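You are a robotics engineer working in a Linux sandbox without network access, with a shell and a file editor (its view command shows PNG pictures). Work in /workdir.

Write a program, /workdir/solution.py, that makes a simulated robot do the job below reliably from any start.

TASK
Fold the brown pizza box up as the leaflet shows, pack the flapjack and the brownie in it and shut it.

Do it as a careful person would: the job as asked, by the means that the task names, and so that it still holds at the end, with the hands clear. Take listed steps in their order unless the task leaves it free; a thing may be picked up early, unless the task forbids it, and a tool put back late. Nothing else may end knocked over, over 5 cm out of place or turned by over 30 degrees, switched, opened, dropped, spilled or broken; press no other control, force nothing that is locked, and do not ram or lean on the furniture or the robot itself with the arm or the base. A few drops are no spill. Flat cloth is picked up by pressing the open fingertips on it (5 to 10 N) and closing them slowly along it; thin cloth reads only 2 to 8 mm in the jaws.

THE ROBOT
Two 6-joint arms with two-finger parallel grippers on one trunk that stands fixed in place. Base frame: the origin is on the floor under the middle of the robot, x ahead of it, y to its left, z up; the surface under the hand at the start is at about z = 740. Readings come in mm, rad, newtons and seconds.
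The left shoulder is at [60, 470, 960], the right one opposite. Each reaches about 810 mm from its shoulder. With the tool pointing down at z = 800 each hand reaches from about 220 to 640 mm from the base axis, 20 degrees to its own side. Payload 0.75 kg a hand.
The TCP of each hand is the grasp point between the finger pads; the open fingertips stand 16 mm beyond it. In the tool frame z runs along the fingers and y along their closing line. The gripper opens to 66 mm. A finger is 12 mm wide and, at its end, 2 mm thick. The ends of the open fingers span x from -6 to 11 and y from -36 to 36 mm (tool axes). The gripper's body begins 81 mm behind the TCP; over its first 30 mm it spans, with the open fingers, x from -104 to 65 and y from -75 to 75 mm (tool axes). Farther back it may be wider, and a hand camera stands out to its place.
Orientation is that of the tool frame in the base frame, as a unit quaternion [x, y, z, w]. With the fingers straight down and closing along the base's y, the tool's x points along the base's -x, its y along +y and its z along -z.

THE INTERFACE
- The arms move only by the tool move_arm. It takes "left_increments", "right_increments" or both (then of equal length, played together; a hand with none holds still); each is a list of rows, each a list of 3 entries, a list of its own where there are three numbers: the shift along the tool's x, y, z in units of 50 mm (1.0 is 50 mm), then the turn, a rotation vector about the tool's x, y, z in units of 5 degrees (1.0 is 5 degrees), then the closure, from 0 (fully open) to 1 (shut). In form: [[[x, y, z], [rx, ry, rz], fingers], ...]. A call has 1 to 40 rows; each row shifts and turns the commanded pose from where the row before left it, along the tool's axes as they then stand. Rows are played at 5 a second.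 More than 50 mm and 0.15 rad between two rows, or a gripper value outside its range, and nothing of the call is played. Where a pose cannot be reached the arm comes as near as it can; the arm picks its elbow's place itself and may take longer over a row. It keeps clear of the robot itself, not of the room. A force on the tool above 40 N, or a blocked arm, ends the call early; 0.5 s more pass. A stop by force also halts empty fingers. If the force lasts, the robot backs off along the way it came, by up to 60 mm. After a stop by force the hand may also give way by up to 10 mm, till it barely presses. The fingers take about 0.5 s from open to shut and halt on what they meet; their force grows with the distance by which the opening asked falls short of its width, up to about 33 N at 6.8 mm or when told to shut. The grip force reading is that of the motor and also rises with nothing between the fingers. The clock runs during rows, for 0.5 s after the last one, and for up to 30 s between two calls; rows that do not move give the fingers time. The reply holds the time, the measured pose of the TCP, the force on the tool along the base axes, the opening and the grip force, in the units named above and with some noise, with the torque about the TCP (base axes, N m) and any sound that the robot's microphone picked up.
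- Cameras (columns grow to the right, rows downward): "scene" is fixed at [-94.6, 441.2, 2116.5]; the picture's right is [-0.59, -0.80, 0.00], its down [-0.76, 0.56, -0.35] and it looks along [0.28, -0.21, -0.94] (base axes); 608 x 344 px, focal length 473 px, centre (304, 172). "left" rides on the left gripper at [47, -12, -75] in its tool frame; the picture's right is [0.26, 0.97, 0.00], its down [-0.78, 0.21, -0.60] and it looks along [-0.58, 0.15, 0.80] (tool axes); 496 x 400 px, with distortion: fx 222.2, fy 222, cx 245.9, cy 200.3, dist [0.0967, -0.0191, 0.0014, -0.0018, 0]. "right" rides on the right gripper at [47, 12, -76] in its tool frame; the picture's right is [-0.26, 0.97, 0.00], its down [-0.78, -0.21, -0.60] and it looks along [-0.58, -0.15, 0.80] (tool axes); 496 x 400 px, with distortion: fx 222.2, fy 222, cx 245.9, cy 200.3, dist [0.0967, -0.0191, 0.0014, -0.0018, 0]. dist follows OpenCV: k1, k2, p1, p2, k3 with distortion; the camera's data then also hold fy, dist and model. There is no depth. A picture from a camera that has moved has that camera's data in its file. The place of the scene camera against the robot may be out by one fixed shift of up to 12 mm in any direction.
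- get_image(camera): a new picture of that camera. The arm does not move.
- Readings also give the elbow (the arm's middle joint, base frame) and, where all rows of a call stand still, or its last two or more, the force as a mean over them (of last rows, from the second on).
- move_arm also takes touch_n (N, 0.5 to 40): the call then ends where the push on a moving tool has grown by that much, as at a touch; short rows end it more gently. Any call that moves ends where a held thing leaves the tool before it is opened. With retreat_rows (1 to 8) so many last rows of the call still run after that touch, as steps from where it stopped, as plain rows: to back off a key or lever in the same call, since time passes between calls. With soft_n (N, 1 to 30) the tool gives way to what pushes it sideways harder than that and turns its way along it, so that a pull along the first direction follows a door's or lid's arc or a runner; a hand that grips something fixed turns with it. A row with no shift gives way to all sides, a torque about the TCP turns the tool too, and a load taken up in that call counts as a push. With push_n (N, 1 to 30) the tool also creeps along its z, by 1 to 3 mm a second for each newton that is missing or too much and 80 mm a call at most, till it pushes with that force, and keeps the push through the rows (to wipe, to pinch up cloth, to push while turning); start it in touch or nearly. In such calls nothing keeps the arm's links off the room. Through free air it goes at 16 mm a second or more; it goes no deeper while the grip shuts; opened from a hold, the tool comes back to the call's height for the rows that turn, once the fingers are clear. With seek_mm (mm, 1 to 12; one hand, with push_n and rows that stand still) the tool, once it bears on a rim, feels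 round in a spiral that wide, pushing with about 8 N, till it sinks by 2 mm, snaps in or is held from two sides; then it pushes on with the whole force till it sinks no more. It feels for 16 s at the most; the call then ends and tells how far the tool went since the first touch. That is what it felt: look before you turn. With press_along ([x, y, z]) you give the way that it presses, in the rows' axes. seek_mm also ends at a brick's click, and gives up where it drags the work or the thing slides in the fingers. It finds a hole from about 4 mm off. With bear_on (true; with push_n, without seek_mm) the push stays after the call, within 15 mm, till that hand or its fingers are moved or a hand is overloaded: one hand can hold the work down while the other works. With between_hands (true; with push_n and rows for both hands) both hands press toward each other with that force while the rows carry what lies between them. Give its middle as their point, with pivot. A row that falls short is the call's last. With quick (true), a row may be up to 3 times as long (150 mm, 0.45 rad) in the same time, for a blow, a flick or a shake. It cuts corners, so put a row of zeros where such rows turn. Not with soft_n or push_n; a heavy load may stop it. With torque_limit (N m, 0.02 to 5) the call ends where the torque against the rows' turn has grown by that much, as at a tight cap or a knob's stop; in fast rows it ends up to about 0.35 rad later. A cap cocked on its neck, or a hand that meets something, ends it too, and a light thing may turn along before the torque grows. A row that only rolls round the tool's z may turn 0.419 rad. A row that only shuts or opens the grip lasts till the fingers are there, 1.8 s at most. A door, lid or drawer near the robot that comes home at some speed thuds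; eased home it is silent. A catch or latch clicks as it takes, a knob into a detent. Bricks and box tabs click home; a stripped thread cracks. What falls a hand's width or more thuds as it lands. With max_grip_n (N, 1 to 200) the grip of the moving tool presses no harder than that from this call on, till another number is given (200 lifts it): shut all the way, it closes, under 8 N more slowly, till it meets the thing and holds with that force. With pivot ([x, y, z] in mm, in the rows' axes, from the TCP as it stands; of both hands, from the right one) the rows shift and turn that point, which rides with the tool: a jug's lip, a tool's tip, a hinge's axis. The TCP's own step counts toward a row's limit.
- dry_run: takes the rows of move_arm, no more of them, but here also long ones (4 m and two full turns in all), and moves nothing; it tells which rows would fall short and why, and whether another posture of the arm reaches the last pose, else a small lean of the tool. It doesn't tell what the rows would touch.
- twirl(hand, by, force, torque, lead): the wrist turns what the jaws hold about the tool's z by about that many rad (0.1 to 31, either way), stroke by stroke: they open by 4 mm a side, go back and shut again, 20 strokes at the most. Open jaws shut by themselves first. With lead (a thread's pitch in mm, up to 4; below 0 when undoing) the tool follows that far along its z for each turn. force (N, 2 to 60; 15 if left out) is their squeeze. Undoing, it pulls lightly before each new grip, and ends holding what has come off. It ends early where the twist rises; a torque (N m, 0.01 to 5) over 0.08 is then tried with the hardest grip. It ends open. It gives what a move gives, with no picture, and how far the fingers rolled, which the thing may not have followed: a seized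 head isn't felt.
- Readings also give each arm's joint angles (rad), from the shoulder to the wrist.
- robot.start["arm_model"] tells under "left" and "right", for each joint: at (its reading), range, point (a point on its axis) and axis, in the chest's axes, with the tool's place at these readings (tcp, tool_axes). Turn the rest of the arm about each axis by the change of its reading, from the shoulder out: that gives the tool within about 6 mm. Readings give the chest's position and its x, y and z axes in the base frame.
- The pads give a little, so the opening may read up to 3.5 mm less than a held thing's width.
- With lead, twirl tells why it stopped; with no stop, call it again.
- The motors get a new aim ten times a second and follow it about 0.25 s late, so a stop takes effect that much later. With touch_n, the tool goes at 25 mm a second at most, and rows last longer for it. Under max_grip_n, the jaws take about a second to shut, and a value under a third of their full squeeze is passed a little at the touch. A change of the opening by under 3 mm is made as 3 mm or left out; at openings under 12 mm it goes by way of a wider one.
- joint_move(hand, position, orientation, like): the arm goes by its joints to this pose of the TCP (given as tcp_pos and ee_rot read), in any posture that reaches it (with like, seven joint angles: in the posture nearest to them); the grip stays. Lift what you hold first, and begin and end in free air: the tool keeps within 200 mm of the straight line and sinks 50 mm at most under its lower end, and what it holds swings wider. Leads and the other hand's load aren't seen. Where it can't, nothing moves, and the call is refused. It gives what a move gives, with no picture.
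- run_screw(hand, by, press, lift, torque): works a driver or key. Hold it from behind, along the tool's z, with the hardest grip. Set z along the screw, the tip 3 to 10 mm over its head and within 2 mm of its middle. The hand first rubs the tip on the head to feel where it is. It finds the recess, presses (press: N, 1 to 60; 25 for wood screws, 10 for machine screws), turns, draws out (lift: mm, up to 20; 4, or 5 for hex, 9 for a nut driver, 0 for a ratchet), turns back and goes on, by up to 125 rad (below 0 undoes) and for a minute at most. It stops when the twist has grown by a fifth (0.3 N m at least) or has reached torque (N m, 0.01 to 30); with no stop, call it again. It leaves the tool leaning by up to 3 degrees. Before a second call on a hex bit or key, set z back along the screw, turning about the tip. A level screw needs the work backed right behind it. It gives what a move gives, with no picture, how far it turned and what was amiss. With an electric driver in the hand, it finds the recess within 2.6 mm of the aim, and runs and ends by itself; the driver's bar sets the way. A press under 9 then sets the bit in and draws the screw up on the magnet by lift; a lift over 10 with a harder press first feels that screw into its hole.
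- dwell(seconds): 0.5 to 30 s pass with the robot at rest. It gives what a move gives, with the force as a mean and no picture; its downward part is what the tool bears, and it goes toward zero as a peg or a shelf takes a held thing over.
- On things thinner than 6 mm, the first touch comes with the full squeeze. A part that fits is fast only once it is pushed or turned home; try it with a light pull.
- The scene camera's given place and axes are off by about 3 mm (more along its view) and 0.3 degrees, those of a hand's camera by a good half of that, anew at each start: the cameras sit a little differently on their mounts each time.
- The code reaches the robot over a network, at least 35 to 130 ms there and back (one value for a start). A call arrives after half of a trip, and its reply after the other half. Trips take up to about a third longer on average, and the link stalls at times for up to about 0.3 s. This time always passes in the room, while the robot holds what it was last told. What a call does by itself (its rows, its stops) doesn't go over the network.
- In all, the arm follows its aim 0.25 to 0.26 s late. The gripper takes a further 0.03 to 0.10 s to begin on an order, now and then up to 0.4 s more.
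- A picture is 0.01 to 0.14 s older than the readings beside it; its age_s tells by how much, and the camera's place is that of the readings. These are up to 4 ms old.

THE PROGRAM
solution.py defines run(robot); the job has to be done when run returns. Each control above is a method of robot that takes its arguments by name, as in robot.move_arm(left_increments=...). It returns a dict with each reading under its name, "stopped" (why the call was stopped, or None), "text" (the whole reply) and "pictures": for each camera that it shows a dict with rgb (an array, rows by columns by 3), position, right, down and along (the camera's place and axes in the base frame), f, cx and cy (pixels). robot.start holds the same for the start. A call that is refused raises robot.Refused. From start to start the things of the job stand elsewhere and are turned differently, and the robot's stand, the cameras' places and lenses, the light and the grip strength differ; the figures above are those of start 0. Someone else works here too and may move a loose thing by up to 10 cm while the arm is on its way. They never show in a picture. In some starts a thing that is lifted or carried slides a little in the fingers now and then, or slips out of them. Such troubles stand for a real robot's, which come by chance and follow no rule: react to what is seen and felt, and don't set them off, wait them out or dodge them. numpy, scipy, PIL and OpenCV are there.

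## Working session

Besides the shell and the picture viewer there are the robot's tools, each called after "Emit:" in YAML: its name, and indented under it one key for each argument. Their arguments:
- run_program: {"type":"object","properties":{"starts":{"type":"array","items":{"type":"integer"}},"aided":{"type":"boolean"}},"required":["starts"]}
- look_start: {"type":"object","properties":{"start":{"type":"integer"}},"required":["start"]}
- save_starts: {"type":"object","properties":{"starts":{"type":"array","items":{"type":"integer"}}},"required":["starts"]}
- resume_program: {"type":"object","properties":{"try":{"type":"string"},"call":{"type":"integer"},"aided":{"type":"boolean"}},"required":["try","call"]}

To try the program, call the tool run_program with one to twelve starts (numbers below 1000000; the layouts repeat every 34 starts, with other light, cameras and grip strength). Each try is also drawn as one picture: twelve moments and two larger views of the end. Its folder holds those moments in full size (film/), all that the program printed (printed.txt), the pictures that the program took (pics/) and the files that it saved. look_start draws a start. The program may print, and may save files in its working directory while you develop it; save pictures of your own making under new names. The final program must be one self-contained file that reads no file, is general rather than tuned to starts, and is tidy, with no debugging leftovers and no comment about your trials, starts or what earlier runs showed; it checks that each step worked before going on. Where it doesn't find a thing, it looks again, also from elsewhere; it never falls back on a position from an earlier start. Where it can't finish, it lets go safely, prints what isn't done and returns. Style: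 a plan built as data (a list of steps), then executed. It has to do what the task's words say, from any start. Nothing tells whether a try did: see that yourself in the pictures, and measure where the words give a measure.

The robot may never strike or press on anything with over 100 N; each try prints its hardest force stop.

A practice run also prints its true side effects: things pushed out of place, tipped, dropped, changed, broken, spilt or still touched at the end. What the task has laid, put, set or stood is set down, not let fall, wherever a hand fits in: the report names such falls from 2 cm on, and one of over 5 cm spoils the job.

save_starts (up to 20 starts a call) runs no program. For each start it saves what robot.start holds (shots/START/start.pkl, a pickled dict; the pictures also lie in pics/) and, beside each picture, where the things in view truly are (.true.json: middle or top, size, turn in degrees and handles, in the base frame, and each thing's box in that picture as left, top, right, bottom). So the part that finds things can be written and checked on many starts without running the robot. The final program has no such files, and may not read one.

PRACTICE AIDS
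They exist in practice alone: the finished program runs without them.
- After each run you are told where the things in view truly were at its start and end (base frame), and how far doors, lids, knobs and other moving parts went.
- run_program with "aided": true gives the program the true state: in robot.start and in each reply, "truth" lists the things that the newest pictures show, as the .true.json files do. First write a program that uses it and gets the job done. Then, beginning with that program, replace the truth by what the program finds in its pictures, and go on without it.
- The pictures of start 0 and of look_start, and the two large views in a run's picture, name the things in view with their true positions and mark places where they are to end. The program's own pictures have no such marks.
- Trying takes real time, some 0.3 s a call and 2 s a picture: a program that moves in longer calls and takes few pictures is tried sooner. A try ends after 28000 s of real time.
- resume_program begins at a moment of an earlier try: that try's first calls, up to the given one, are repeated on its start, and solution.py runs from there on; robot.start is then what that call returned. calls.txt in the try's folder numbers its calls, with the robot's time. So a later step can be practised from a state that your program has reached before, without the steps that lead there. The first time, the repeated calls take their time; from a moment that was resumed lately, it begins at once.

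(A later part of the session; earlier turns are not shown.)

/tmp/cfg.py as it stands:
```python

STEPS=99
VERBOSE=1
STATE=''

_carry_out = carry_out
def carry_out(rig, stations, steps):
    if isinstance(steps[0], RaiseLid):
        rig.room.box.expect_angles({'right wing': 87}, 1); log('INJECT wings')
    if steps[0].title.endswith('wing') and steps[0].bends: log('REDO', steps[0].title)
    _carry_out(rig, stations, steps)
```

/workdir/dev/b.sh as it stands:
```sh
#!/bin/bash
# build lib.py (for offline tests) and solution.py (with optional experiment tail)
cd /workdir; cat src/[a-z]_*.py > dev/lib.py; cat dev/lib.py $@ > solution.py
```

```bash
cd /workdir && cat src/d_vision.py
```

```text
# ---------------------------------------------------------------- seeing

LEAFLET_WIDTH, LEAFLET_HEIGHT, LEAFLET_LEAN = 420.0, 265.0, 27.0
TABLE_FRONT, TABLE_BACK, TABLE_END = -450.0, 250.0, 650.0     # the table's edges, from the leaflet's lower edge
CELL = 4.0
MAP_X, MAP_Y = np.arange(-100, 1100, CELL), np.arange(-700, 1150, CELL)
MAP = grid(MAP_X, MAP_Y).reshape(len(MAP_X), len(MAP_Y), 2)


class View:
    """A picture and the camera that took it."""

    def __init__(self, picture, arm=None):
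        self.lens, self.arm = picture, arm
        self.read_q = arm.solve(arm.seat @ camera_pose(picture) @ inv(arm.mount))[0] if arm else None
        self.rgb = picture['rgb'].astype(np.float32)
        total = self.rgb.sum(2)
        self.brown = cv2.GaussianBlur((self.rgb[..., 0] - self.rgb[..., 2]) / (total + 30), (0, 0), .8)
        self.light = cv2.GaussianBlur(total / 3, (0, 0), .8)
        self.dark = .45 * np.percentile(self.light, 70)
        for side in (1, -1) if arm else ():
            self.hide((FINGER_CORNERS + [0, arm.width / 2, 0]) * [1, side, 1], arm.mount)

    def hide(self, corners, pose):
        """Black out what lies behind a body with these corners."""
        for image in (self.light, self.brown):
            cv2.fillConvexPoly(image, cv2.convexHull(self.project(corners, pose).astype(np.int32)), 0)

    def of_bar(self, bar, box):
        """A copy in which this bar is browner than card, and the raised panels of the box are blacked out."""
        view, lit = copy(self), self.light > self.dark
        grey = np.percentile(self.brown[lit], 15)
        logs = np.log(cv2.GaussianBlur(self.rgb, (0, 0), 1) + 4)
        *weights, constant = TINTS[bar.name]
        tint = (logs - np.median(logs[lit & (self.brown <= grey + .01)], 0)) @ weights + constant
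        view.alike = ndimage.grey_closing(np.minimum(vote(tint, .5, .3), vote(self.brown, grey + .06, .03)), 3)
        view.brown = self.brown + .04 * cv2.GaussianBlur(view.alike, (0, 0), .6)
        view.light = np.where(self.brown > grey + .08, np.maximum(self.light, self.dark + 1), self.light)
        for outline in BOX.outlines(box.state):
            if outline[:, 2].max() > TABLE + 20:
                view.hide(outline, self.pose)
        view.alike[view.light <= view.dark] = np.nan
        return view

    def hide_balls(self, balls):
        around = unit(grid(*[(-1, 0, 1)] * 3))
        for ball in placed(inv(self.pose), balls):
            if ball[2] > 1.5 * ball[3]:
                self.hide(ball[:3] + ball[3] * around, np.eye(4))

    @property
    def pose(self):
        if self.arm is None:
            return camera_pose(self.lens)
        return self.arm.forward(self.read_q + self.arm.offset) @ self.arm.camera

    def project(self, points, pose):
        d = apply(inv(pose), points)
        depth = np.maximum(d[..., 2], 1)
        x, y = d[..., 0] / depth, d[..., 1] / depth
        k1, k2, p1, p2, _ = self.lens.get('dist', [0] * 5)
        r2 = np.minimum(x * x + y * y, 3)
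        radial, near = 1 + k1 * r2 + k2 * r2 * r2, r2 < 3
        x, y = (x * radial + near * (2 * p1 * x * y + p2 * (r2 + 2 * x * x)),
                y * radial + near * (2 * p2 * x * y + p1 * (r2 + 2 * y * y)))
        f, fy = self.lens['f'], self.lens.get('fy', self.lens['f'])
        return np.stack([x * f + self.lens['cx'], y * fy + self.lens['cy']], -1).clip(-3e4, 3e4)

    def in_the_open(self, points):
        """Which points the robot's plate does not hide."""
        eye = self.pose[:3, 3]
        crossing = points + (eye - points) * (PLATE_TOP - 15 - TABLE) / max(eye[2] - TABLE, 120)
        return (crossing[..., 0] > PLATE_FRONT - 10) | (abs(crossing[..., 1]) > PLATE_END - 10)

    def silhouette(self, shape, state, pose):
        mask = np.zeros(self.light.shape, np.uint8)
        for part, border in zip(shape.parts(state), shape.border):
            for z in np.linspace(0, shape.thickness, 2 + int(shape.thickness / 4)):
                corners = self.project(apply(part, with_column(border, z)), pose)
                cv2.fillPoly(mask, [np.round(corners * 16).astype(np.int32)], 1, shift=4)
        return mask

    def agreement(self, shape, states, pose):
        """For each state of a thing, the brown pixels that it covers less the grey ones."""
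        masks, lit = np.array([self.silhouette(shape, state, pose) for state in states]), self.light > self.dark
        level = (np.median(self.brown[lit & masks.all(0)]) + np.percentile(self.brown[lit], 15)) / 2
        return (masks * lit * vote(self.brown, level, .03)).sum((1, 2))

    def from_above(self, image, height=0.0):
        """The image laid out on the map of the table; not a number where it shows nothing."""
        points = with_column(MAP.reshape(-1, 2), TABLE + height)
        pixels = self.project(points, self.pose)
        pixels[~self.in_the_open(points)] = -9
        pixels = pixels.reshape(MAP.shape).astype(np.float32)
        return cv2.remap(image, pixels, None, cv2.INTER_LINEAR, borderValue=[np.nan] * 3)


def sample(image, pixels, outside=np.nan):
    return ndimage.map_coordinates(image, [pixels[..., 1], pixels[..., 0]], output=float, order=1, cval=outside)


def match_outline(view, shape, state, pose, reach):
    """Look for the step from brown to grey across the shape's silhouette, up to so many pixels off.

    Gives the points of the rim that ought to show, their panels, the way outward in the picture,
    and the pixels where the step was found (not a number where none was).
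    """
    parts = shape.parts(state)[shape.owner]

    def world(points, z):
        return apply(parts, with_column(points, z)[:, None])[:, 0]

    def pixels(points, z):
        return view.project(world(points, z), pose)

    middle = pixels(shape.rim, shape.thickness / 2)
    along = pixels(shape.rim + shape.normal[:, ::-1] * [-1, 1], shape.thickness / 2) - middle
    outward = unit(along[:, ::-1] * [-1, 1])
    facing = ((pixels(shape.rim + shape.normal, shape.thickness / 2) - middle) * outward).sum(1)
    outward *= np.sign(facing)[:, None]
    height = shape.thickness * (((pixels(shape.rim, shape.thickness) - middle) * outward).sum(1) > 0)
    at = pixels(shape.rim, height)
    covered = view.silhouette(shape, state, pose)
    shows = (abs(facing) > .12 * norm(along, axis=1)) & view.in_the_open(world(shape.rim, 0))
    for step in (2, 4):
        shows &= sample(covered, at + step * outward, 1) < .3
    shows &= (sample(view.light, at + 3 * outward, 0) > view.dark) & (sample(view.light, at - 3 * outward, 0) > 0)
    at, outward = at[shows], outward[shows]

    steps = np.arange(-reach - 3, reach + 3.1, .5)
    line = at[:, None] + outward[:, None] * steps[:, None]
    brown, light = sample(view.brown, line), sample(view.light, line)
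    clear = (brown[:, :-12] - brown[:, 12:] > .06) & (light[:, 12:] > view.dark)
    slope = np.where(clear, brown[:, 4:-8] - brown[:, 8:-4], 0)
    best, each = slope.argmax(1).clip(1, slope.shape[1] - 2), np.arange(len(at))
    before, peak, after = (slope[each, best + k] for k in (-1, 0, 1))
    found = (peak > .025) & (peak >= np.maximum(before, after))
    off = steps[6:-6][best] + .25 * (before - after) / np.minimum(before - 2 * peak + after, -1e-9)
    target = at + outward * np.where(found, off, np.nan)[:, None]
    return with_column(shape.rim, height)[shows], shape.owner[shows], outward, target


@dataclass
class Fit:
    state: np.ndarray
    cov: np.ndarray
    camera: np.ndarray
    camera_cov: np.ndarray
    due: int                           # points of the rim that ought to lie on an edge in the picture
    hits: int                          # those that do

    @property
    def share(self):
        return self.hits / max(self.due, 1)


def fit_outline(view, shape, state, cov, camera_spread, reaches):
    """The state of a thing and the pose of the camera that best explain its silhouette in a picture."""
    size, pose = len(state), view.pose
    start = np.r_[state, np.zeros(6)]
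    prior = np.diag(np.r_[np.zeros(size), np.asarray(camera_spread, float) ** -2])
    prior[:size, :size] = inv(cov)
    x, information, misses = start.copy(), prior, np.zeros(0)
    for reach in reaches:
        points, owner, outward, target = match_outline(view, shape, x[:size], pose @ from_vector(x[size:]), reach)
        found = np.isfinite(target[:, 0])
        misses = np.full(len(found), np.inf)
        if found.sum() < 8:
            break
        noise = max(.8, reach / 3)
        for _ in range(3):
            trials = x + .01 * np.vstack([np.zeros(len(x)), np.eye(len(x))])
            world = apply(shape.parts(trials[:, :size])[:, owner[found]], points[found, None])[..., 0, :]
            cameras = pose @ np.array([from_vector(v) for v in trials[:, size:]])
            errors = ((view.project(world, cameras) - target[found]) * outward[found]).sum(-1)
            slopes = (errors[1:] - errors[0]) / .01
            weights = 1 / (1 + (errors[0] / max(.6, reach / 5)) ** 2) / noise ** 2
            information = prior + (slopes * weights) @ slopes.T
            x -= np.linalg.solve(information, slopes @ (weights * errors[0]) + prior @ (x - start))
        misses[found] = abs(errors[0])
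    cov = inv(information)
    return Fit(x[:size], cov[:size, :size], pose @ from_vector(x[size:]), cov[size:, size:], len(misses),
               int((misses < 1.3).sum()))


def table_map(views):
    """Colours on the map, as multiples of the table's own; not a number where no picture shows anything."""
    layers = [np.full(MAP.shape[:2] + (3,), np.nan)]
    for view in views:
        brown, light, rgb = map(view.from_above, (view.brown, view.light, view.rgb))
        lit = (light > view.dark) & (norm(MAP - [400, 100], axis=-1) < 450)
        if lit.sum() > 300:
            grey = np.percentile(brown[lit], 20)
            shown = (light > view.dark) | (brown > grey + .1)
            layers.append(np.where(shown[..., None], rgb / np.median(rgb[lit & (brown <= grey + .01)], 0), np.nan))
    layers = np.sort(layers, 0)
    count = np.isfinite(layers).sum(0, keepdims=True)
    return sum(np.take_along_axis(layers, k, 0)[0] for k in (count // 2, (count - 1) // 2)) / 2


def brownness(colours):
    return (colours[..., 0] - colours[..., 2]) / (colours.sum(-1) + 1e-6)


def vote(values, level, width):
    """From -1 well below the level to 1 well above it, and 0 where nothing is known."""
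    return np.nan_to_num(np.clip((values - level) / width, -1, 1)).astype(np.float32)


def best_places(evidence, stencil, yaws, count, spacing):
    """The places (score, x, y, yaw) where a stencil, given for each yaw, agrees best with a map."""
    scores = np.array([cv2.filter2D(evidence, -1, stencil(yaw), borderType=cv2.BORDER_CONSTANT) for yaw in yaws])
    places = []
    for _ in range(count):
        k, i, j = np.unravel_index(scores.argmax(), scores.shape)
        places.append((scores[k, i, j], MAP_X[i], MAP_Y[j], yaws[k]))
        alike = abs(wrap(yaws - yaws[k])) < spacing[1]
        scores[alike[:, None, None] & (norm(MAP - MAP[i, j], axis=-1) < spacing[0])] = -np.inf
    return places


def footprint_stencil(shape, angles, fringe):
    """Weights that add up to 1 over the shape as seen from above, and to -1 over a fringe round it."""
    def stencil(yaw):
        borders = [outline[:, 1::-1] / CELL for outline in shape.outlines(shape.state(angles, (0, 0, yaw)))]
        half = int(max(abs(b).max() for b in borders) + fringe / CELL + 2)
        inside = np.zeros((2 * half + 1,) * 2, np.uint8)
        for border in borders:
            cv2.fillPoly(inside, [np.round((border + half) * 16).astype(np.int32)], 1, shift=4)
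        around = (ndimage.distance_transform_edt(1 - inside) <= fringe / CELL) & (inside == 0)
        return (inside / inside.sum() - around / around.sum()).astype(np.float32)
    return stencil


WIDE = (30, 30, 20, 12, 8, 5, 3, 3)
NARROW = (10, 10, 6, 4, 3, 3)
SCENE = [7, 7, 7, .3, .3, .3]          # how far a camera's pose may be out: the scene's,
LOOSE = [12, 12, 12, 4, 4, 4]          # a hand's before its arm is calibrated,
TIGHT = [1, 1, 1, .2, .2, .2]          # and after


def find_box(views, guesses, yaws, hand_spread):
    """The box, folded by one of these sets of angles, or None. The first view is the scene's."""
    evidence = vote(brownness(table_map(views)), .09, .03)
    best, most = None, 60
    for angles in guesses:
        for _, *place in best_places(evidence, footprint_stencil(BOX, angles, 40), yaws, 4, (60, 40)):
            box, score = Thing(BOX, place), 0
            box.expect_place(place, 25, 6)
            box.expect_angles({name: angle for name, angle in angles.items() if angle}, 3)
            for view in views:
                search = (hand_spread, WIDE) if view.arm else (SCENE, NARROW)
                fit = fit_outline(view, BOX, box.state, box.cov, *search)
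                score += fit.hits * fit.share ** 2
                if fit.hits > 25 and fit.share > .45:
                    box.state, box.cov = fit.state, fit.cov
            if score > most:
                best, most = box, score
    return best


def find_leaflet(colours):
    """A frame at the middle of the leaflet's lower edge, or None."""
    def stencil(yaw):
        cells = grid(*[np.arange(-70, 71) * CELL] * 2)
        deep, along = (cells @ turn('z', yaw)[:2, :2]).T
        within = abs(along) < LEAFLET_WIDTH / 2
        paper = within & (deep > 0) & (deep < 14)
        front = within & (deep < 0) & (deep > -24)
        ends = ~within & (abs(along) < LEAFLET_WIDTH / 2 + 50) & (abs(deep) < 14)
        weights = paper / paper.sum() - (front / front.sum() + ends / ends.sum()) / 2
        return weights.reshape(141, 141).astype(np.float32)

    score, *place = best_places(vote(colours[..., 2], 1.25, .2), stencil, np.arange(-90, 91, 1.5), 1, (0, 0))[0]
    return on_table(*place) if score > 1 else None


def likeliest_places(views, room, bar):
    """For each of a bar's shapes, the place on the table where the views show most of it, if they show enough."""
    cells = with_column(MAP.reshape(-1, 2), TABLE)
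    deep, along, _ = apply(inv(room.leaflet), cells).T
    beyond = (deep > -5) & (abs(along) < LEAFLET_WIDTH / 2 + deep / 3) | (room.support(cells) < -25)
    for shape in bar.shapes:
        layers = [view.from_above(view.alike, shape.thickness / 2 + 6) for view in views]
        evidence = np.nansum(layers, 0) / np.isfinite(layers).sum(0).clip(1)
        evidence[beyond.reshape(evidence.shape)] = -1
        stencil = footprint_stencil(shape, {}, 16)
        score, *place = best_places(evidence.astype(np.float32), stencil, np.arange(-90, 90, 6.), 1, (0, 0))[0]
        if score > .9:
            yield place


def coverage(view, guess):
    """How much of a bar a guess covers once it is fitted. One on its edge has to be plain to see to count."""
    fit = fit_outline(view, guess.shape, guess.state, guess.cov, TIGHT, NARROW)
    covered = view.alike[(view.silhouette(guess.shape, fit.state, fit.camera) > 0) & np.isfinite(view.alike)]
    if guess.shape is BAR:
        return covered.sum()
    return .8 * covered.sum() if covered.sum() > covered.size / 2 else -np.inf


def find_bar(views, room, bar):
    """Look for a bar in the views. Tells whether a hand's camera shows it."""
    views = [view.of_bar(bar, room.box) for view in views]
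    guesses = [Thing(shape, at).roughly(8, 6) for at in likeliest_places(views, room, bar) for shape in bar.shapes]
    found = max(guesses, key=lambda guess: coverage(views[-1], guess), default=None)
    for view in views if found else ():
        fit = fit_outline(view, found.shape, found.state, found.cov, TIGHT, NARROW)
        if view.arm and fit.hits >= 20 and fit.share > .55:
            found.state, found.cov, bar.shape, bar.lost = fit.state, fit.cov, found.shape, False
            room.put(bar, fit.state[:3])
    return not bar.lost


def calibrate(arms, views, blank):
    """Find joint offsets and camera mounts by which all hand views agree on the flat blank. Tells whether they do."""
    joints, camera, seat = [1, .4, .55, 3, 1.8, 3], [1.3, 1.3, 3, .15, .15, .15], [4.5, 4.5, 1.5, .25, .25]
    spread = np.r_[np.tile(joints + camera + seat, 2), 30, 30, 6]
    place = blank.state[:3].copy()
    x = np.zeros(len(spread))

    def adopt(x):
        for arm, part in zip(arms, x[:-3].reshape(2, -1)):
            arm.offset, arm.camera = part[:6].copy(), arm.mount @ from_vector(part[6:12])
            arm.seat = shift(*arm.shoulder) @ from_vector(np.r_[part[12:], 0]) @ shift(*-arm.shoulder)
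        blank.expect_place(place + x[-3:], .01, .001)

    def misfits(x):
        adopt(x)
        return np.concatenate([x / spread] + [weight @ to_vector(inv(blank.pose @ seen) @ view.pose)
                                              for view, seen, weight in sights])

    for reaches in (WIDE, WIDE[2:], NARROW):
        adopt(x)
        sights = []
        for view in views:
            fit = fit_outline(view, BOX, blank.state, blank.cov, [20, 20, 20, 5, 5, 5], reaches)
            if fit.hits > 40 and fit.share > .55:
                cov = fit.camera_cov + np.diag([.4] * 3 + [.1] * 3) ** 2
                sights.append((view, inv(blank.pose) @ fit.camera, np.linalg.cholesky(inv(cov)).T))
        result = optimize.least_squares(misfits, x, loss='soft_l1', f_scale=2, x_scale=spread)
        x = result.x
    adopt(x)
    agree = [view.arm for view in views if fit_outline(view, BOX, blank.state, blank.cov, TIGHT, (3, 3)).share > .6]
    return len(agree) >= .75 * len(views) and all(agree.count(arm) >= 4 for arm in arms)
```

```bash
cd /workdir && ls runs | tail -20 && ls runs/103_start159 runs/103_start159/film && cat runs/103_start159/printed.txt | cut -c1-200 && sed -n 505,560p runs/103_start159/calls.txt | cut -c1-160; cat /tmp/x3.py; cat dev/go.py dev/tail.py
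```

```text
099_start145
099_start146
099_start147
099_start148
099_start149
101_start147
102_start147
102_start55
103_start150
103_start151
103_start152
103_start153
103_start154
103_start155
103_start156
103_start157
103_start158
103_start159
103_start160
103_start161
runs/103_start159:
calls.txt
film
film.png
pics
printed.txt
solution.py

runs/103_start159/film:
00_0s.png
01_60s.png
02_141s.png
03_239s.png
04_336s.png
05_529s.png
06_736s.png
07_1075s.png
08_1259s.png
09_1459s.png
10_1559s.png
11_1771s.png
pack the flapjack: a thing is not where it was
pack the brownie: stopped in row 31 (left hand): the held thing left the tool; the commanded pose is now the measured one
pack the brownie: the brownie was not found
pack the brownie: the brownie was not found
pack the brownie: the brownie was not found
pack the brownie: the brownie was not found
pack the brownie: the brownie was not found
Given up: could not pack the brownie. Not done: pack the brownie; shut the lid
505 1411.9 s get_image
506 1415.2 s move_arm
507 1418.7 s move_arm
508 1418.8 s get_image
509 1422.0 s move_arm
510 1430.4 s move_arm
511 1430.5 s get_image
512 1431.7 s move_arm
513 1431.8 s get_image
514 1433.2 s move_arm
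515 1436.4 s move_arm
516 1438.7 s move_arm
517 1446.1 s move_arm
518 1447.7 s move_arm
519 1449.9 s move_arm
520 1451.9 s move_arm
521 1455.2 s move_arm
522 1455.3 s get_image
523 1458.6 s move_arm
524 1458.8 s get_image
525 1462.3 s move_arm
526 1462.4 s get_image
527 1465.5 s move_arm
528 1468.7 s move_arm
529 1468.8 s get_image
530 1471.5 s move_arm
531 1478.7 s move_arm
532 1478.8 s get_image
533 1483.7 s move_arm
534 1487.3 s move_arm
535 1487.4 s get_image
536 1490.6 s move_arm
537 1490.7 s get_image
538 1493.3 s move_arm
539 1497.7 s move_arm
540 1497.8 s get_image
541 1502.7 s move_arm
542 1505.9 s move_arm
543 1506.0 s get_image
544 1508.6 s move_arm
545 1508.7 s get_image
546 1510.7 s move_arm
547 1514.5 s move_arm
548 1514.6 s get_image
549 1517.8 s move_arm
550 1520.4 s move_arm
551 1520.5 s get_image
552 1522.5 s move_arm
553 1527.0 s move_arm
554 1527.1 s get_image
555 1531.3 s move_arm
556 1537.2 s move_arm
557 1537.3 s get_image
558 1542.8 s move_arm
559 1547.5 s move_arm
560 1547.6 s get_image

ATTEMPTS = 1
_restore = restore
def restore(d):
    rig, plan = _restore(d)
    for a in rig.arms:
        a.read(P.start); a.goal = a.q; a.sync(); a.sent = a.command(a.q)
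    return rig, plan
_play = Hand.play
def play(self, beat, braced_by=None):
    if beat == 'lower':
        ways = self.role.beats[beat]
        log('   pusher', [np.round(w.pose[:3, 2], 2) for w in ways][:1], ways[0].pose[:3, 1])
        for a, b in zip([self.role.beats['raise'][-1]] + ways, ways):
            for t in (.5, 1):
                pose = b.pose.copy(); pose[:3, 3] = a.pose[:3, 3] * (1 - t) + t * b.pose[:3, 3]
                self.follow([replace(b, pose=pose)])
                log('    lower', pose[:3, 3], self.lag, self.frame[:3, :3].T @ force(self.arm), changes())
    else: _play(self, beat, braced_by)
Hand.play = play
"""go.py [steps] [verbose] [run_dir step] : build a development solution.py"""
import sys,subprocess,base64,pickle,glob
steps=int(sys.argv[1]) if len(sys.argv)>1 else 99
verbose=int(sys.argv[2]) if len(sys.argv)>2 else 1
state=''
if len(sys.argv)>4:
    d=sorted(glob.glob(f'/workdir/runs/{sys.argv[3]}*'),key=len)[0];raw=open(f'{d}/state{sys.argv[4]}.pkl','rb').read();state=base64.b64encode(raw).decode()
    print('resume',d.split('/')[-1],'call',pickle.loads(raw)['calls'])
import os;extra=open(sys.argv[5]).read() if len(sys.argv)>5 else open(os.environ["EXTRA"]).read() if "EXTRA" in os.environ else ""
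open('/tmp/cfg.py','w').write(f'\nSTEPS={steps}\nVERBOSE={verbose}\nSTATE={state!r}\n'+extra)
subprocess.run(['/workdir/dev/b.sh','dev/tail.py','/tmp/cfg.py'])


# ======================================================== development only
import pickle, base64, time, traceback, io
np.set_printoptions(precision=0, suppress=True, linewidth=200)
LOG = open('log.txt', 'w')
REF = {'': (0, 0), 'right side': (86.5, 0), 'left side': (-86.5, 0), 'back wall': (0, 91.5), 'front wall': (0, -91.5)}
SHORT = {'right side': 'RS', 'left side': 'LS', 'right back ear': 'rb', 'left back ear': 'lb', 'right front ear': 'rf', 'left front ear': 'lf', 'front wall': 'FW', 'wall top': 'WT', 'inner wall': 'IW', 'back wall': 'BW', 'lid': 'LID', 'lid flap': 'FL', 'right lid wing': 'rw', 'left lid wing': 'lw'}
MINE = {'right wall': 'RS', 'left wall': 'LS', 'flap': 'FL', 'right wing': 'rw', 'left wing': 'lw'}
class Proxy:
    def __init__(s, robot, calls=0):
        s.robot, s.calls, s.last, s.start, s.truth, s.old = robot, calls, robot.start, robot.start, None, {}
        s.known, s.place, s.said = [], np.full(3, np.nan), []
    def __getattr__(s, name):
        def call(**kw):
            s.calls += 1
            reply = getattr(s.robot, name)(**kw)
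            s.last = {**s.last, **reply}
            if reply.get('truth'):
                s.truth = reply['truth']; place = true_place_now()
                if np.isfinite(place).all(): s.place = place
                s.truth = list({x['name']: x for x in s.known + reply['truth']}.values()); s.known = s.truth
            if reply.get('stopped'): log('  STOPPED', reply['stopped'])
            for line in reply.get('text', '').splitlines():
                if not line.startswith(('time', 'left_', 'right_', 'chest', 'stopped in', 'left joints allow', 'right joints allow')) and name != 'get_image' and line.strip() and line not in s.said: log('  >', line[:200]); s.said += [line] * ('heard' not in line)
            return reply
        return call
P = None
def log(*a): print(f"[{P.calls} {P.last['time_s']:.0f}s]", *a, file=LOG, flush=True)
def true_place(): return P.place
def true_place_now():
    t = {x['name'][16:]: x for x in P.truth or [] if x['name'].startswith('brown pizza box')}
    A = np.array([REF[k] for k in REF if k in t]); B = np.array([t[k].get('pivot', t[k]['centre'])[:2] for k in REF if k in t])
    if len(A) < 2: return np.full(3, np.nan)
    a = A - A.mean(0); b = B - B.mean(0); ang = atan((a[:, 0] * b[:, 1] - a[:, 1] * b[:, 0]).sum(), (a * b).sum())
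    return np.r_[B.mean(0) - turn('z', ang)[:2, :2] @ A.mean(0), ang]
def true_angles():
    t = {x['name'][16:]: x for x in P.truth or [] if x['name'].startswith('brown pizza box')}
    return {SHORT[k]: t[k]['now'] for k in SHORT if k in t}
def changes():
    now = true_angles(); now.update(zip(('x', 'y', 'yaw'), true_place()))
    for x in P.truth or []:
        if x['name'] in ('flapjack', 'brownie'): now.update({x['name'][0] + k: v for k, v in zip(('x', 'y', 'z', 'yaw', 'tilt'), [*x['centre'], x['yaw'], x['tilt']])})
        if x['name'] == 'brown pizza box': now['tilt'] = x['tilt']
    out = {k: v for k, v in now.items() if abs(v - P.old.get(k, 0)) > 1.5}
    P.old.update(out)
    return ' '.join(f'{k}={v:.0f}' for k, v in out.items())
def belief(rig):
    b = rig.room.box; t = true_angles(); mine = {MINE.get(k) or SHORT.get(k): v for k, v in b.angles.items()}
    if not t: return f'{b.state[:3]} ' + ' '.join(f'{k}={v:.0f}' for k, v in mine.items() if k and abs(v) > 3)
    return f'err {b.state[:3] - true_place()} ' + ' '.join(f'{k}:{mine[k]:.0f}/{v:.0f}' for k, v in t.items() if abs(mine[k] - v) > 2.5)
def wrap_fn(owner, name, before=None, after=None):
    f = getattr(owner, name) if owner else globals()[name]
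    def g(*a, **k):
        if before: before(*a, **k)
        try: r = f(*a, **k)
        except Trouble as t:
            if not getattr(t, 'logged', 0): log(f'  TROUBLE in {name}: {t}', changes()); t.logged = 1
            raise
        if after: after(r, *a, **k)
        return r
    setattr(owner, name, g) if owner else globals().__setitem__(name, g)
def force(arm): return np.array(P.last[arm.name + '_wrist_force'])
def after_play(r, h, beat, *a, **k):
    if VERBOSE: log(f'   {h.arm.name[0]} {beat} lag{h.lag} F{h.frame[:3, :3].T @ force(h.arm)} w{h.arm.width:.0f}', f'H{a[0].lag} {h.frame[:3, :3].T @ force(a[0].arm)}' if a and beat in ('flick', 'tuck', 'roll') else '', changes())
wrap_fn(Hand, 'play', after=after_play)
wrap_fn(Hand, 'come')
wrap_fn(Hand, 'hold_down', after=lambda r, h, *a, **k: VERBOSE and log(f'   held F{force(h.arm)} load{h.arm.load}', changes()))
wrap_fn(Crease, 'finger', after=lambda r, s, h: VERBOSE and log(f'    finger {np.array(r)} F{force(h.arm)}', changes()))
wrap_fn(Rig, 'confirm', after=lambda r, rig, arm, thing: VERBOSE and log(f'   {arm.name[0]} confirm', belief(rig) if thing.shape is BOX else thing.state[:3], changes()))
wrap_fn(Rig, 'withdraw')
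def before_sync(a):
    if hasattr(a, 'sent'):
        v = to_vector(inv(a.sent) @ a.command(a.q, lean=a.lean))
        if norm(v[:3]) > 9: log('   sync', a.name, v)
wrap_fn(Arm, 'sync', before=before_sync)
wrap_fn(None, 'inspect', after=lambda r, rig, *a, **k: log('  inspect', belief(rig), '|', changes()))
wrap_fn(None, 'seek_bar', after=lambda r, rig, bar, *a: log('  seek_bar', bar.state[:3], changes()))
wrap_fn(None, 'seek_box', before=lambda *a: log('  seek_box'))
wrap_fn(None, 'park', after=lambda r, rig, bar, *s: log('  park at' if r else '  cannot-park', bar.state[:3], bar.handed_on, changes()))
wrap_fn(None, 'nudge', after=lambda r, rig, bar, c: r and log('  nudge to', bar.state[:3], len(c), changes()))
wrap_fn(None, 'take_bar', after=lambda r, rig, arm, *a: log(f'  took w{arm.width} f{P.last[arm.name + "_grasp_force"]}', changes()))
wrap_fn(None, 'lay_bar', after=lambda r, rig, arm, *a: log('  laid', changes()))
wrap_fn(Slide, 'along', before=lambda s, rig, path: log('  slide', path[0], '->', path[-1]), after=lambda r, s, rig, path: log('  slid to', rig.room.box.state[:3], changes()))
wrap_fn(None, 'prepare', after=lambda c, rig, st, steps: log(f'  cast {c.arm.name} spare {c.spare:.0f} at', rig.room.box.state[:3]))
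for cls in (Crease, Ear, RaiseFront, RollFront, RaiseLid, Shut, Pack): wrap_fn(cls, 'perform')
wrap_fn(None, 'shove', after=lambda r, rig, bar, o: r and log('  pushed to', bar.state[:3], changes()))
wrap_fn(None, 'find_bar', after=lambda r, v, room, bar: bar.fallen and log('   find', r, bar.shape is BAR_ON_EDGE, bar.state[:3], changes()))
def dump(rig, plan):
    def thing(t): return dict(vars(t), shape=t.shape is BOX, edge=t.shape is BAR_ON_EDGE)
    return dict(calls=P.calls, arms=[dict(vars(a)) for a in rig.arms], leaflet=rig.room.leaflet, box=thing(rig.room.box), bars=[thing(b) for b in rig.room.bars], left=len(plan), old=P.old)
def restore(d):
    def thing(v, t): vars(t).update({k: x for k, x in v.items() if k != 'shape'}); return t
    rig = Rig.__new__(Rig); rig.robot, rig.heard, rig.arms, rig.doubts = P, '', [], []
    for v in d['arms']:
        a = Arm.__new__(Arm); a.balks = []; vars(a).update(v); rig.arms.append(a)
    rig.room = Room([a.shoulder for a in rig.arms]); rig.room.leaflet = d['leaflet']; rig.room.box = thing(d['box'], Thing(BOX, (0, 0, 0)))
    rig.room.bars = [thing(b, Bar(b['name'])) for b in d['bars']]; P.old = d['old']
    return rig, make_plan(*([Bar('flapjack'), Bar('brownie')] + rig.room.bars)[-2:])[-d['left']:]
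def run(robot):
    global P
    d = pickle.loads(base64.b64decode(STATE)) if STATE else None
    P = Proxy(robot, d['calls'] if d else 0)
    try:
        if d: rig, plan = restore(d)
        else:
            rig = Rig(P); survey(rig, [Bar(n) for n in TINTS]); plan = make_plan(*rig.room.bars)
            log('survey', belief(rig), [b.state[:3] for b in rig.room.bars], changes())
        stations = Stations(rig)
        for _ in range(STEPS):
            if not plan: log('ALL DONE'); break
            pickle.dump(dump(rig, plan), open(f'state{15 - len(plan)}.pkl', 'wb'))
            log(f'== {15 - len(plan)} {plan[0].title}')
            carry_out(rig, stations, plan); plan.pop(0)
        pickle.dump(dump(rig, plan), open(f'state{15 - len(plan)}.pkl', 'wb'))
    except Exception:
        print('FAILED', traceback.format_exc()[-700:], file=LOG, flush=True)
    P.get_image(camera='scene'); log('end', changes())
wrap_fn(None, 'check_bar', before=lambda arm: VERBOSE and log(f'    bar w{arm.width} f{P.last[arm.name + "_grasp_force"]}'))
```

```bash
cd /workdir && cat dev/recal.py; cat dev/mock.py | head -150; sed -n '/class RaiseLid/,$p' src/g_steps.py
```

```text
"""recal.py RUNDIR START: rebuild the calibration of a final-build run from its pictures -> RUNDIR/rig.pkl"""
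from off import *
def files(d): return sorted(glob.glob(d+'/pics/*.png'),key=lambda f:int(f.split('/')[-1].split('_')[0]))
def view(f,rig): return View(util.loadpic(f),{a.name:a for a in rig.arms}.get(f[:-4].split('_')[-1]))
def recal(d,i):
    r=R();r.start=util.start(i);rig=Rig(r);fs=files(d);room=rig.room
    first=[view(f'{d}/pics/000_{n}.png',rig) for n in ('scene','left','right')]
    scene=view(fs[3],rig)
    room.box=find_box([scene]+first,[{}],np.arange(-180,180,6.),LOOSE)
    views=[view(f,rig) for f in fs[4:16]]
    print(calibrate(rig.arms,views,room.box));room.leaflet=find_leaflet(table_map([scene]+views))
    for n in TINTS:
        b=Bar(n);print(find_bar([scene]+views,room,b),b.state);room.bars.append(b)
    def thing(t): return dict(vars(t),shape=t.shape is BOX)
    pickle.dump(dict(calls=0,arms=[dict(vars(a)) for a in rig.arms],leaflet=room.leaflet,box=thing(room.box),bars=[thing(b) for b in room.bars],left=15,old={}),open(d+'/state0.pkl','wb'))
if __name__=='__main__': recal(sys.argv[1],int(sys.argv[2]))
"""mock.py layout... : run solution.py (development build) on an ideal kinematic robot"""
import sys,os,runpy,time,pickle,util,numpy as np
os.makedirs('/tmp/mock',exist_ok=True)
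src=open(os.environ.get('SRC','/workdir/solution.py')).read()
for i in map(int,sys.argv[1:]):
    os.makedirs(f'/tmp/mock/{i}',exist_ok=True);os.chdir(f'/tmp/mock/{i}')
    G={'__name__':'sol'};import types;m=types.ModuleType('sol');sys.modules['sol']=m;G=m.__dict__
    tail=src.index('# ======================================================== development only')
    exec(src[:tail],G)
    class Mock:
        start=util.start(i%34);t=0;soft=False;rows=0
        def reply(s):
            r={'stopped':None,'text':'heard: click' if s.click else '','time_s':s.t}
            for a in s.rig.arms:
                p=a.forward(a.goal)@G['inv'](G['TIP'])
                r.update({a.name+'_tcp_pos':p[:3,3],a.name+'_ee_rot':G['Rotation'].from_matrix(p[:3,:3]).as_quat(),a.name+'_grip_width':max(a.gap,51 if s.soft else 1.8) if a.gap==0 else a.gap,a.name+'_wrist_force':[0,0,0],a.name+'_grasp_force':0})
            return r
        click=False
        def move_arm(s,max_grip_n=None,**kw):
            if max_grip_n: s.soft=max_grip_n<10
            n={len(v) for k,v in kw.items() if 'incr' in k};assert len(n)==1;n=n.pop();assert 1<=n<=40
            for k,v in kw.items():
                if 'incr' in k:
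                    for sh,ro,g in v: assert np.linalg.norm(sh)<=1 and np.linalg.norm(ro)*5<=8.59 and 0<=g<=1
            s.t+=n/5+.5;return s.reply()
        def dwell(s,seconds): s.t+=seconds;return s.reply()
        def get_image(s,camera): return {'pictures':{camera:s.start['pictures'][camera]}}
    M=Mock()
    def survey(rig,_):
        M.rig=rig;l,b,bars=pickle.load(open('/workdir/dev/rooms.pkl','rb'))[i%34]
        for a in sorted(rig.arms,key=lambda a:-a.tip[2,3]): rig.go_home(a)
        rig.room.leaflet=l;rig.room.box=G['Thing'](G['BOX'],b);rig.room.bars=[G['Bar'](n) for n in G['TINTS']];[rig.room.put(b,p) for b,p in zip(rig.room.bars,bars)]
    rnd=np.random.default_rng(i)
    def inspect(rig,guesses,focus=(0,0),*a,**k):
        box=rig.room.box;rig.look_over(G['apply'](box.pose,np.array([[*focus,0]]))[0])
        box.expect_angles(guesses[0],1)
        if guesses==[{}]: box.expect_place(box.state[:3]+rnd.normal(size=3)*[3,3,1],1,1)
    G['survey']=survey;G['inspect']=inspect;G['Rig'].confirm=lambda *a,**k:None
    if os.path.exists('/workdir/dev/mock_extra.py'): exec(open('/workdir/dev/mock_extra.py').read(),G)
    exec(src[tail:],G);G['VERBOSE']=0
    t=time.time();G['run'](M);G['LOG'].close()
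    L=open('log.txt').read()
    print(i,'FAIL' if 'FAILED' in L else 'done',f'mem {__import__("resource").getrusage(0).ru_maxrss//1000} cpu {time.time()-t:.0f} robot {M.t:.0f}s calls {G["P"].calls}',*(f'{k} {L.count("  "+k+" ")}' for k in('slide','park','nudge','TROUBLE')),flush=True)
    for l in [l for l in L.splitlines() if 'TROUBLE' in l][:1]: print('    ',l[:150])
    if 'Error' in L: print('    ',L[L.index('FAILED'):][-300:])
class RaiseLid(Step):
    """Pinch a wing and swing the lid up about the back wall's crease, so that it stays partly raised."""
    title = 'raise the lid'
    order = ('hold', 'take', 'swing', 'back', 'let go')
    touched = LID
    peak, rest = 72, 28
    course = [{'back wall': peak, 'lid': 6}, {'back wall': rest, 'lid': 0}]
    mishaps = [{'back wall': 0, 'lid': 0}]
    focus = (0, 150)

    def __init__(self, wings):
        self.relies_on = wings         # one that leans outward would come down on the wall

    def parts(self, angles):
        grips = itertools.product(SIDES, (215, 245, 275), (-45, -30, -15), (1, -1))
        return [(self.swinging(angles, *grip) for grip in grips), (pressing(grid([-30, 30], [-20, 25])), ())]

    def swinging(self, angles, side, v, tilt, flip):
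        def at(angle):
            return pinch(held | {'back wall': angle, 'lid': angle / 12}, wing, SIDES[side], 82 + 29, v, tilt, flip)

        wing, start = f'{side} wing', angles['back wall']
        held = angles | {wing: angles[wing] + 5}       # bent inward it springs back, bent outward it stays so
        free = at(self.rest)
        return Role({'take': taking(at(start)),
                     'swing': [Way(at(a), 0, pace=12) for a in np.linspace(start, self.peak, 10)[1:]],
                     'back': [Way(at(a), 0) for a in np.linspace(self.peak, self.rest, 5)[1:]]
                     + [Way(free, 30, rest=2), Way(free @ shift(z=-70), 30)]}, cost=abs(tilt + 30) / 10)

    def perform(self, rig, hand, holder):
        holder.hold_down(20)
        hand.come('take')
        hand.play('take')
        check_pinch(hand)
        hand.play('swing')
        rig.wait(SETTING)
        hand.play('back')
        holder.play('let go')

    def done(self, rig):
        return rig.room.box.angles['back wall'] > 17


def on_lid(back_wall, lid, along, off=0.0):
    """The point so far along the lid from its crease and so far off its outer face."""
    pose = (shift(0, 91.5, CARD / 2) @ turn('x', back_wall) @ shift(y=57) @ turn('x', lid)
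            @ shift(0, along, -CARD / 2 - off))
    return shift(*pose[:3, 3])


class Shut(Step):
    """One hand pushes the lid up and over; the other curls the flap in behind the front wall and presses it home."""
    title = 'shut the lid'
    order = ('take', 'raise', 'free', 'lower', 'catch', 'block', 'curl', 'tuck', 'press', 'off', 'leave')
    touched = LID
    course = [{'back wall': b, 'lid': a} for b, a in ((60, 10), (90, 24), (90, 45))] + [
        {'back wall': 89, 'lid': 92, 'flap': 87, 'right back ear': 90, 'left back ear': 90}]
    mishaps = [{'back wall': b, 'lid': a}
               for b, a in ((27, 0), (46, 12), (48, 35), (55, 55), (85, 45), (85, 65), (88, 78))]
    stages = ((45, 8, 145, 60), (62, 11, 142, 58), (80, 14, 139, 55), (90, 23, 136, 50), (90, 36, 122, 47),
              (90, 50, 108, 50), (90, 62, 95, 55))     # back wall, lid, where on the lid to push, tilt of the fingers
    steadied = 114                     # till the lid has swung so far, the other hand holds the box

    def parts(self, angles):
        return [(self.pushing(min(angles['back wall'], 88), angles['lid'], side, roll)
                 for side in range(-40, 41, 10) for roll in range(0, 360, 45)),
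                (map(self.steadying, wall_grips(angles, (-35, -27, -20), (30, 38, 46, 54))), WALLS, 2),
                ((self.tucking(side, flip) for side in (-20, -10, 0, 10, 20) for flip in (1, -1)), LID)]

    @staticmethod
    def steadying(grip):
        return Role({'take': [Way(grip @ shift(z=-90), 30), Way(grip, 30, rest=2), Way(grip, 0, (0, 0, -2), rest=3)],
                     'free': [Way(grip, 26, rest=2), Way(grip @ shift(z=-145), 26)]})

    def pushing(self, back_wall, lid, side, roll):
        def at(point, tilt, **more):
            return Way(point @ turn('x', -tilt) @ turn('y', side) @ pointing(-90, 0, roll), 0, **more)

        stages = [(b, max(a, min(lid, 62)), along, tilt) for b, a, along, tilt in self.stages if b > back_wall]
        ways = [at(on_lid(*pose), tilt, pace=10) for *pose, tilt in stages]
        steadied = sum(b + a <= self.steadied for b, a, *_ in stages)
        return Role({
            'raise': [at(on_lid(back_wall, lid, stages[0][2], 45), stages[0][3])] + ways[:steadied],
            'lower': ways[steadied:],
            'block': [at(on_lid(90, 62, 80, 20), 55), at(shift(0, 125, 100), 50), at(shift(0, 125, 45), 35),
                      at(shift(0, 96, 45), 30, pace=10)],
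            'leave': [at(shift(0, 125, 45), 30), at(shift(0, 135, HOVER + 20), 30)]}, cost=abs(side) / 8)

    @staticmethod
    def tucking(side, flip):
        def at(short, tilt, gap, onward=0, down=0):
            upper = on_lid(90, 90 - short, 143.5)
            return Way(upper @ turn('z', 90) @ leaning(tilt, side, flip) @ shift(y=-flip * gap / 2), gap,
                       (0, onward, -down), pace=8)

        first = at(25, 18, 53, 0, 2)
        return Role({
            'catch': [Way(shift(0, -60, 75) @ first.pose, 53), Way(shift(0, -6, 22) @ first.pose, 53), first],
            'curl': [at(24, 27, 46, 2, 2), replace(at(22, 35, 39, 3, 3), rest=1)],
            'tuck': [at(16, 41, 39, 3, 3), at(12, 44, 39, 3, 3), at(12, 25, 50, 0, 3), at(11, 12, OPEN, 0, 3)],
            'press': [at(5, 10, OPEN, 0, 4), at(0, 10, OPEN, 0, 6)],
            'off': [at(3, 10, OPEN), replace(at(28, 10, OPEN), pace=20)]}, cost=abs(side) / 4)

    def perform(self, rig, pusher, steadier, tucker):
        steadying = len(pusher.role.beats['raise']) > 1
        if steadying:
            steadier.come('take')
            steadier.play('take')
            check_pinch(steadier)
        pusher.come('raise', look=not steadying)
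        if steadying:
            pusher.play('raise')
            rig.wait(4)
            steadier.play('free')
        pusher.play('lower')
        rig.room.box.expect_angles({'back wall': 90, 'lid': 62}, 5)
        tucker.come('catch')
        pusher.frame = tucker.frame
        tucker.play('catch')
        pusher.play('block')
        for beat in ('curl', 'tuck', 'press'):
            tucker.play(beat, pusher)
            if tucker.lag[2] > 12 or tucker.arm.width > tucker.arm.gap + 8:
                raise Trouble('the flap did not go in')
        rig.wait(8)
        tucker.play('off')
        pusher.play('leave')

    def done(self, rig):
        """Only a slanting view shows whether the lid is all the way down."""
        box = rig.room.box
        if box.angles['back wall'] + box.angles['lid'] > 160:
            box.expect_angles(self.course[-1], 3)
            inspect(rig, [{'lid': 88}], beside=260 * box.pose[:2, 1])
        return box.angles['back wall'] + box.angles['lid'] > 173
```

View /workdir/runs/103_start159/film/11_1771s.png

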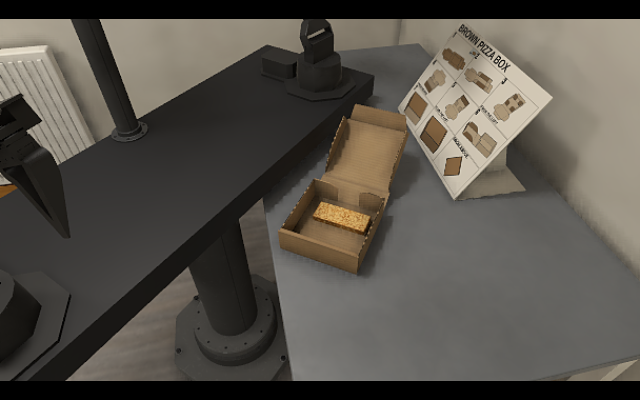

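```bash
cd /workdir && ls runs/103_start159/pics | grep png | tail -75 | tr '\n' ' '; ls shots | tr '\n' ' '; cat dev/off.py | head -80; cat dev/util.py | head -40
```

```text
440_right.png 454_left.png 457_left.png 463_right.png 464_right.png 480_left.png 483_right.png 490_left.png 493_right.png 494_right.png 503_left.png 506_right.png 509_left.png 518_left.png 521_left.png 523_left.png 530_left.png 533_left.png 536_left.png 538_scene.png 540_left.png 543_left.png 545_left.png 557_left.png 560_left.png 564_left.png 566_left.png 575_left.png 577_scene.png 579_left.png 582_left.png 585_left.png 588_scene.png 590_left.png 593_left.png 596_scene.png 598_left.png 601_left.png 604_left.png 607_right.png 610_left.png 613_left.png 616_left.png 618_scene.png 620_left.png 623_left.png 626_left.png 629_right.png 632_left.png 635_left.png 638_left.png 640_scene.png 642_left.png 645_left.png 648_left.png 651_right.png 654_left.png 657_left.png 660_left.png 662_scene.png 664_left.png 667_left.png 670_left.png 673_right.png 676_left.png 679_left.png 682_left.png 684_scene.png 686_left.png 689_left.png 692_left.png 695_right.png 698_left.png 701_left.png 704_left.png 0 1 10 11 12 13 130 136 14 147 15 16 17 18 19 2 20 21 22 23 24 25 26 27 28 29 3 30 31 32 33 4 5 6 7 8 9 """offline helpers"""
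import sys,time,pickle,glob,json;sys.path.insert(0,'/workdir/dev')
import util,flatfit
from lib import *
np.set_printoptions(precision=1,suppress=True,linewidth=200)
class R: pass
def true_place(i): return place_of(flatfit.true_box(list(util.truth(i%34).values())))
def mkbars(places):
    bars=[Bar(k) for k in TINTS]
    for b,p in zip(bars,places): b.state[:3]=p;b.lost=False
    return bars
def oldbar(v,k):
    t=Bar(list(TINTS)[k]);vars(t).update({k:x for k,x in v.items() if k!='shape'});return t
def load(run):
    r=R();r.start=pickle.load(open(run+'/start.pkl','rb'));rig=Rig(r);arms={a.name:a for a in rig.arms}
    return rig,[View(p,arms.get(n)) for p,n,q in pickle.load(open(run+'/views.pkl','rb'))]
def overlay(view,shape,state,pose=None,s=1):
    pose=view.pose if pose is None else pose
    im=cv2.resize(view.rgb.astype(np.uint8)[:,:,::-1],None,fx=s,fy=s,interpolation=cv2.INTER_CUBIC)
    pts,owner,out,tg=match_outline(view,shape,state,pose,3)
    u=view.project(apply(shape.parts(state)[owner],pts[:,None])[:,0],pose)
    for p,t in zip(u,tg):
        ok=np.isfinite(t[0]) and norm(t-p)<1.3
        cv2.circle(im,(int((p[0]+.5)*s),int((p[1]+.5)*s)),1 if s>1 else 0,(0,255,0) if ok else (0,0,255),-1)
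    return im
def mont(ims,cols,out='/tmp/m.png'):
    H=max(i.shape[0] for i in ims);W=max(i.shape[1] for i in ims);M=np.zeros((-(-len(ims)//cols)*H,cols*W,3),np.uint8)
    for k,im in enumerate(ims): M[k//cols*H:k//cols*H+im.shape[0],k%cols*W:k%cols*W+im.shape[1]]=im
    cv2.imwrite(out,M)
def loadcal(run):
    rig,views=load(run);c,p=pickle.load(open(run+'/cal.pkl','rb'))
    for a,(o,cam,s) in zip(rig.arms,c): a.offset,a.camera,a.seat=o,cam,s
    rig.room.box=Thing(BOX,p);return rig,views
RUNS=sorted(r[:-8] for r in glob.glob('runs/04[56]_start*/cal.pkl'))
def loadroom(run):
    rig,views=loadcal(run);l,e,b,bars=pickle.load(open(run+'/room.pkl','rb'));rig.room.leaflet=l;rig.room.bars=mkbars(bars);return rig,views
def truthrig(i):
    r=R();r.start=util.start(i);rig=Rig(r);l,b,bars=pickle.load(open('/workdir/dev/rooms.pkl','rb'))[i]
    rig.room.leaflet=l;rig.room.box=Thing(BOX,b);rig.room.bars=mkbars(bars)
    for a in rig.arms: a.q=a.goal=rig.home(a);a.tip=a.forward(a.q)
    return rig
def loadstate(run,k):
    d=pickle.load(open(sorted(glob.glob(f'/workdir/runs/{run}*'),key=len)[0]+f'/state{k}.pkl','rb'))
    def thing(v):
        t=Thing(BOX if v['shape'] else BAR,(0,0,0));vars(t).update({k:x for k,x in v.items() if k!='shape'});return t
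    rig=Rig.__new__(Rig);rig.heard,rig.arms,rig.doubts='',[],[]
    for v in d['arms']:
        a=Arm.__new__(Arm);a.balks=[];vars(a).update(v);rig.arms.append(a)
    rig.room=Room([a.shoulder for a in rig.arms]);rig.room.leaflet=d['leaflet'];rig.room.box=thing(d['box'])
    bars=[oldbar(b,k) for k,b in enumerate(d['bars'])];rig.room.bars=bars[:d.get('loose',2)]
    return rig,make_plan(*([Bar('flapjack'),Bar('brownie')]+bars)[-2:])[-d['left']:]
def pic(run,n,rig):
    f=glob.glob(f'/workdir/runs/{run}*/pics/{n:03d}_*.png')[0];name=f[:-4].split('_')[-1]
    return View(util.loadpic(f),{a.name:a for a in rig.arms}.get(name))
def drawmap(rig,boxes=(),pts=(),s=.42):
    "top view: x up, y left"
    im=np.full((int(1000*s),int(1500*s),3),255,np.uint8)
    def px(p): p=np.atleast_2d(p);return np.round(np.c_[(900-p[:,1])*s,(950-p[:,0])*s]).astype(np.int32)
    def poly(T,P,c,fill=False):
        q=px(apply(T,with_column(np.array(P,float),0)))
        cv2.fillPoly(im,[q],c) if fill else cv2.polylines(im,[q],True,c,1)
    L=rig.room.leaflet;poly(L,[(-450,-650),(250,-650),(250,650),(-450,650)],(225,225,225),1);poly(L,[(0,-210),(190,-210),(190,210),(0,210)],(200,120,0),1)
    poly(np.eye(4),[(175,-900),(175,900)],(0,0,0))
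    for a in rig.arms: cv2.circle(im,tuple(map(int,px(a.shoulder)[0])),int(600*s),(150,150,150),1)
    for p,c in pts:
        for q in px(p): cv2.circle(im,tuple(map(int,q)),1,c,-1)
    for k,(st,c) in enumerate(list(boxes)+[(rig.room.box.state,(0,90,160))]):
        for part,pan in zip(BOX.parts(st),BOX.panels.values()): poly(part,pan.outline,c)
    for b in rig.room.bars: poly(b.pose,BAR.panels['bar'].outline,(0,0,200),1)
    return im
def mockstate(i,k):
    import shutil,os;os.makedirs('/workdir/runs/m',exist_ok=True);shutil.copy(f'/tmp/mock/{i}/state{k}.pkl','/workdir/runs/m/');r=loadstate('m',k);shutil.rmtree('/workdir/runs/m');return r
def picfile(run,call):
    d=sorted(glob.glob(f'/workdir/runs/{run}*'),key=len)[0];calls=[int(l.split()[0]) for l in open(d+'/calls.txt') if 'get_image' in l]
    files=sorted(glob.glob(d+'/pics/*.png'),key=lambda f:int(f.split('/')[-1].split('_')[0]))
    return files[-(len(calls)-calls.index(call))]
def picc(run,call,rig):
    f=picfile(run,call);return View(util.loadpic(f),{a.name:a for a in rig.arms}.get(f[:-4].split('_')[-1]))
import json,glob,pickle,numpy as np,cv2
def truth(i):
    T={}
    for f in glob.glob(f'/workdir/shots/{i}/pics/*.true.json'):
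        for t in json.load(open(f))['things']: T[t['name']]=t
    return T
def start(i): return pickle.load(open(f'/workdir/shots/{i}/start.pkl','rb'))
def loadpic(f):
    p=json.load(open(f[:-4]+'.json')); p={k:(np.array(v) if isinstance(v,list) else v) for k,v in p.items()}
    p['rgb']=cv2.imread(f)[:,:,::-1].copy(); return p
def proj(p,X):
    d=np.asarray(X,float)-p['position']
    x=d@p['right'];y=d@p['down'];z=d@p['along']
    x=x/z;y=y/z
    if 'dist' in p:
        k1,k2,p1,p2,k3=p['dist'];r2=x*x+y*y;q=1+k1*r2+k2*r2*r2
        x,y=x*q+2*p1*x*y+p2*(r2+2*x*x),y*q+p1*(r2+2*y*y)+2*p2*x*y
    return np.stack([x*p['f']+p['cx'],y*p.get('fy',p['f'])+p['cy']],-1)
def boxpose(i):
    T=truth(i);b=T['brown pizza box'];return np.array(b['centre'][:2]),np.radians(b['yaw'])
```

Emit:
save_starts:
  starts: [159]

```text
shots/159: start.pkl, pics/000_scene.true.json, pics/000_right.true.json, pics/000_left.true.json
```

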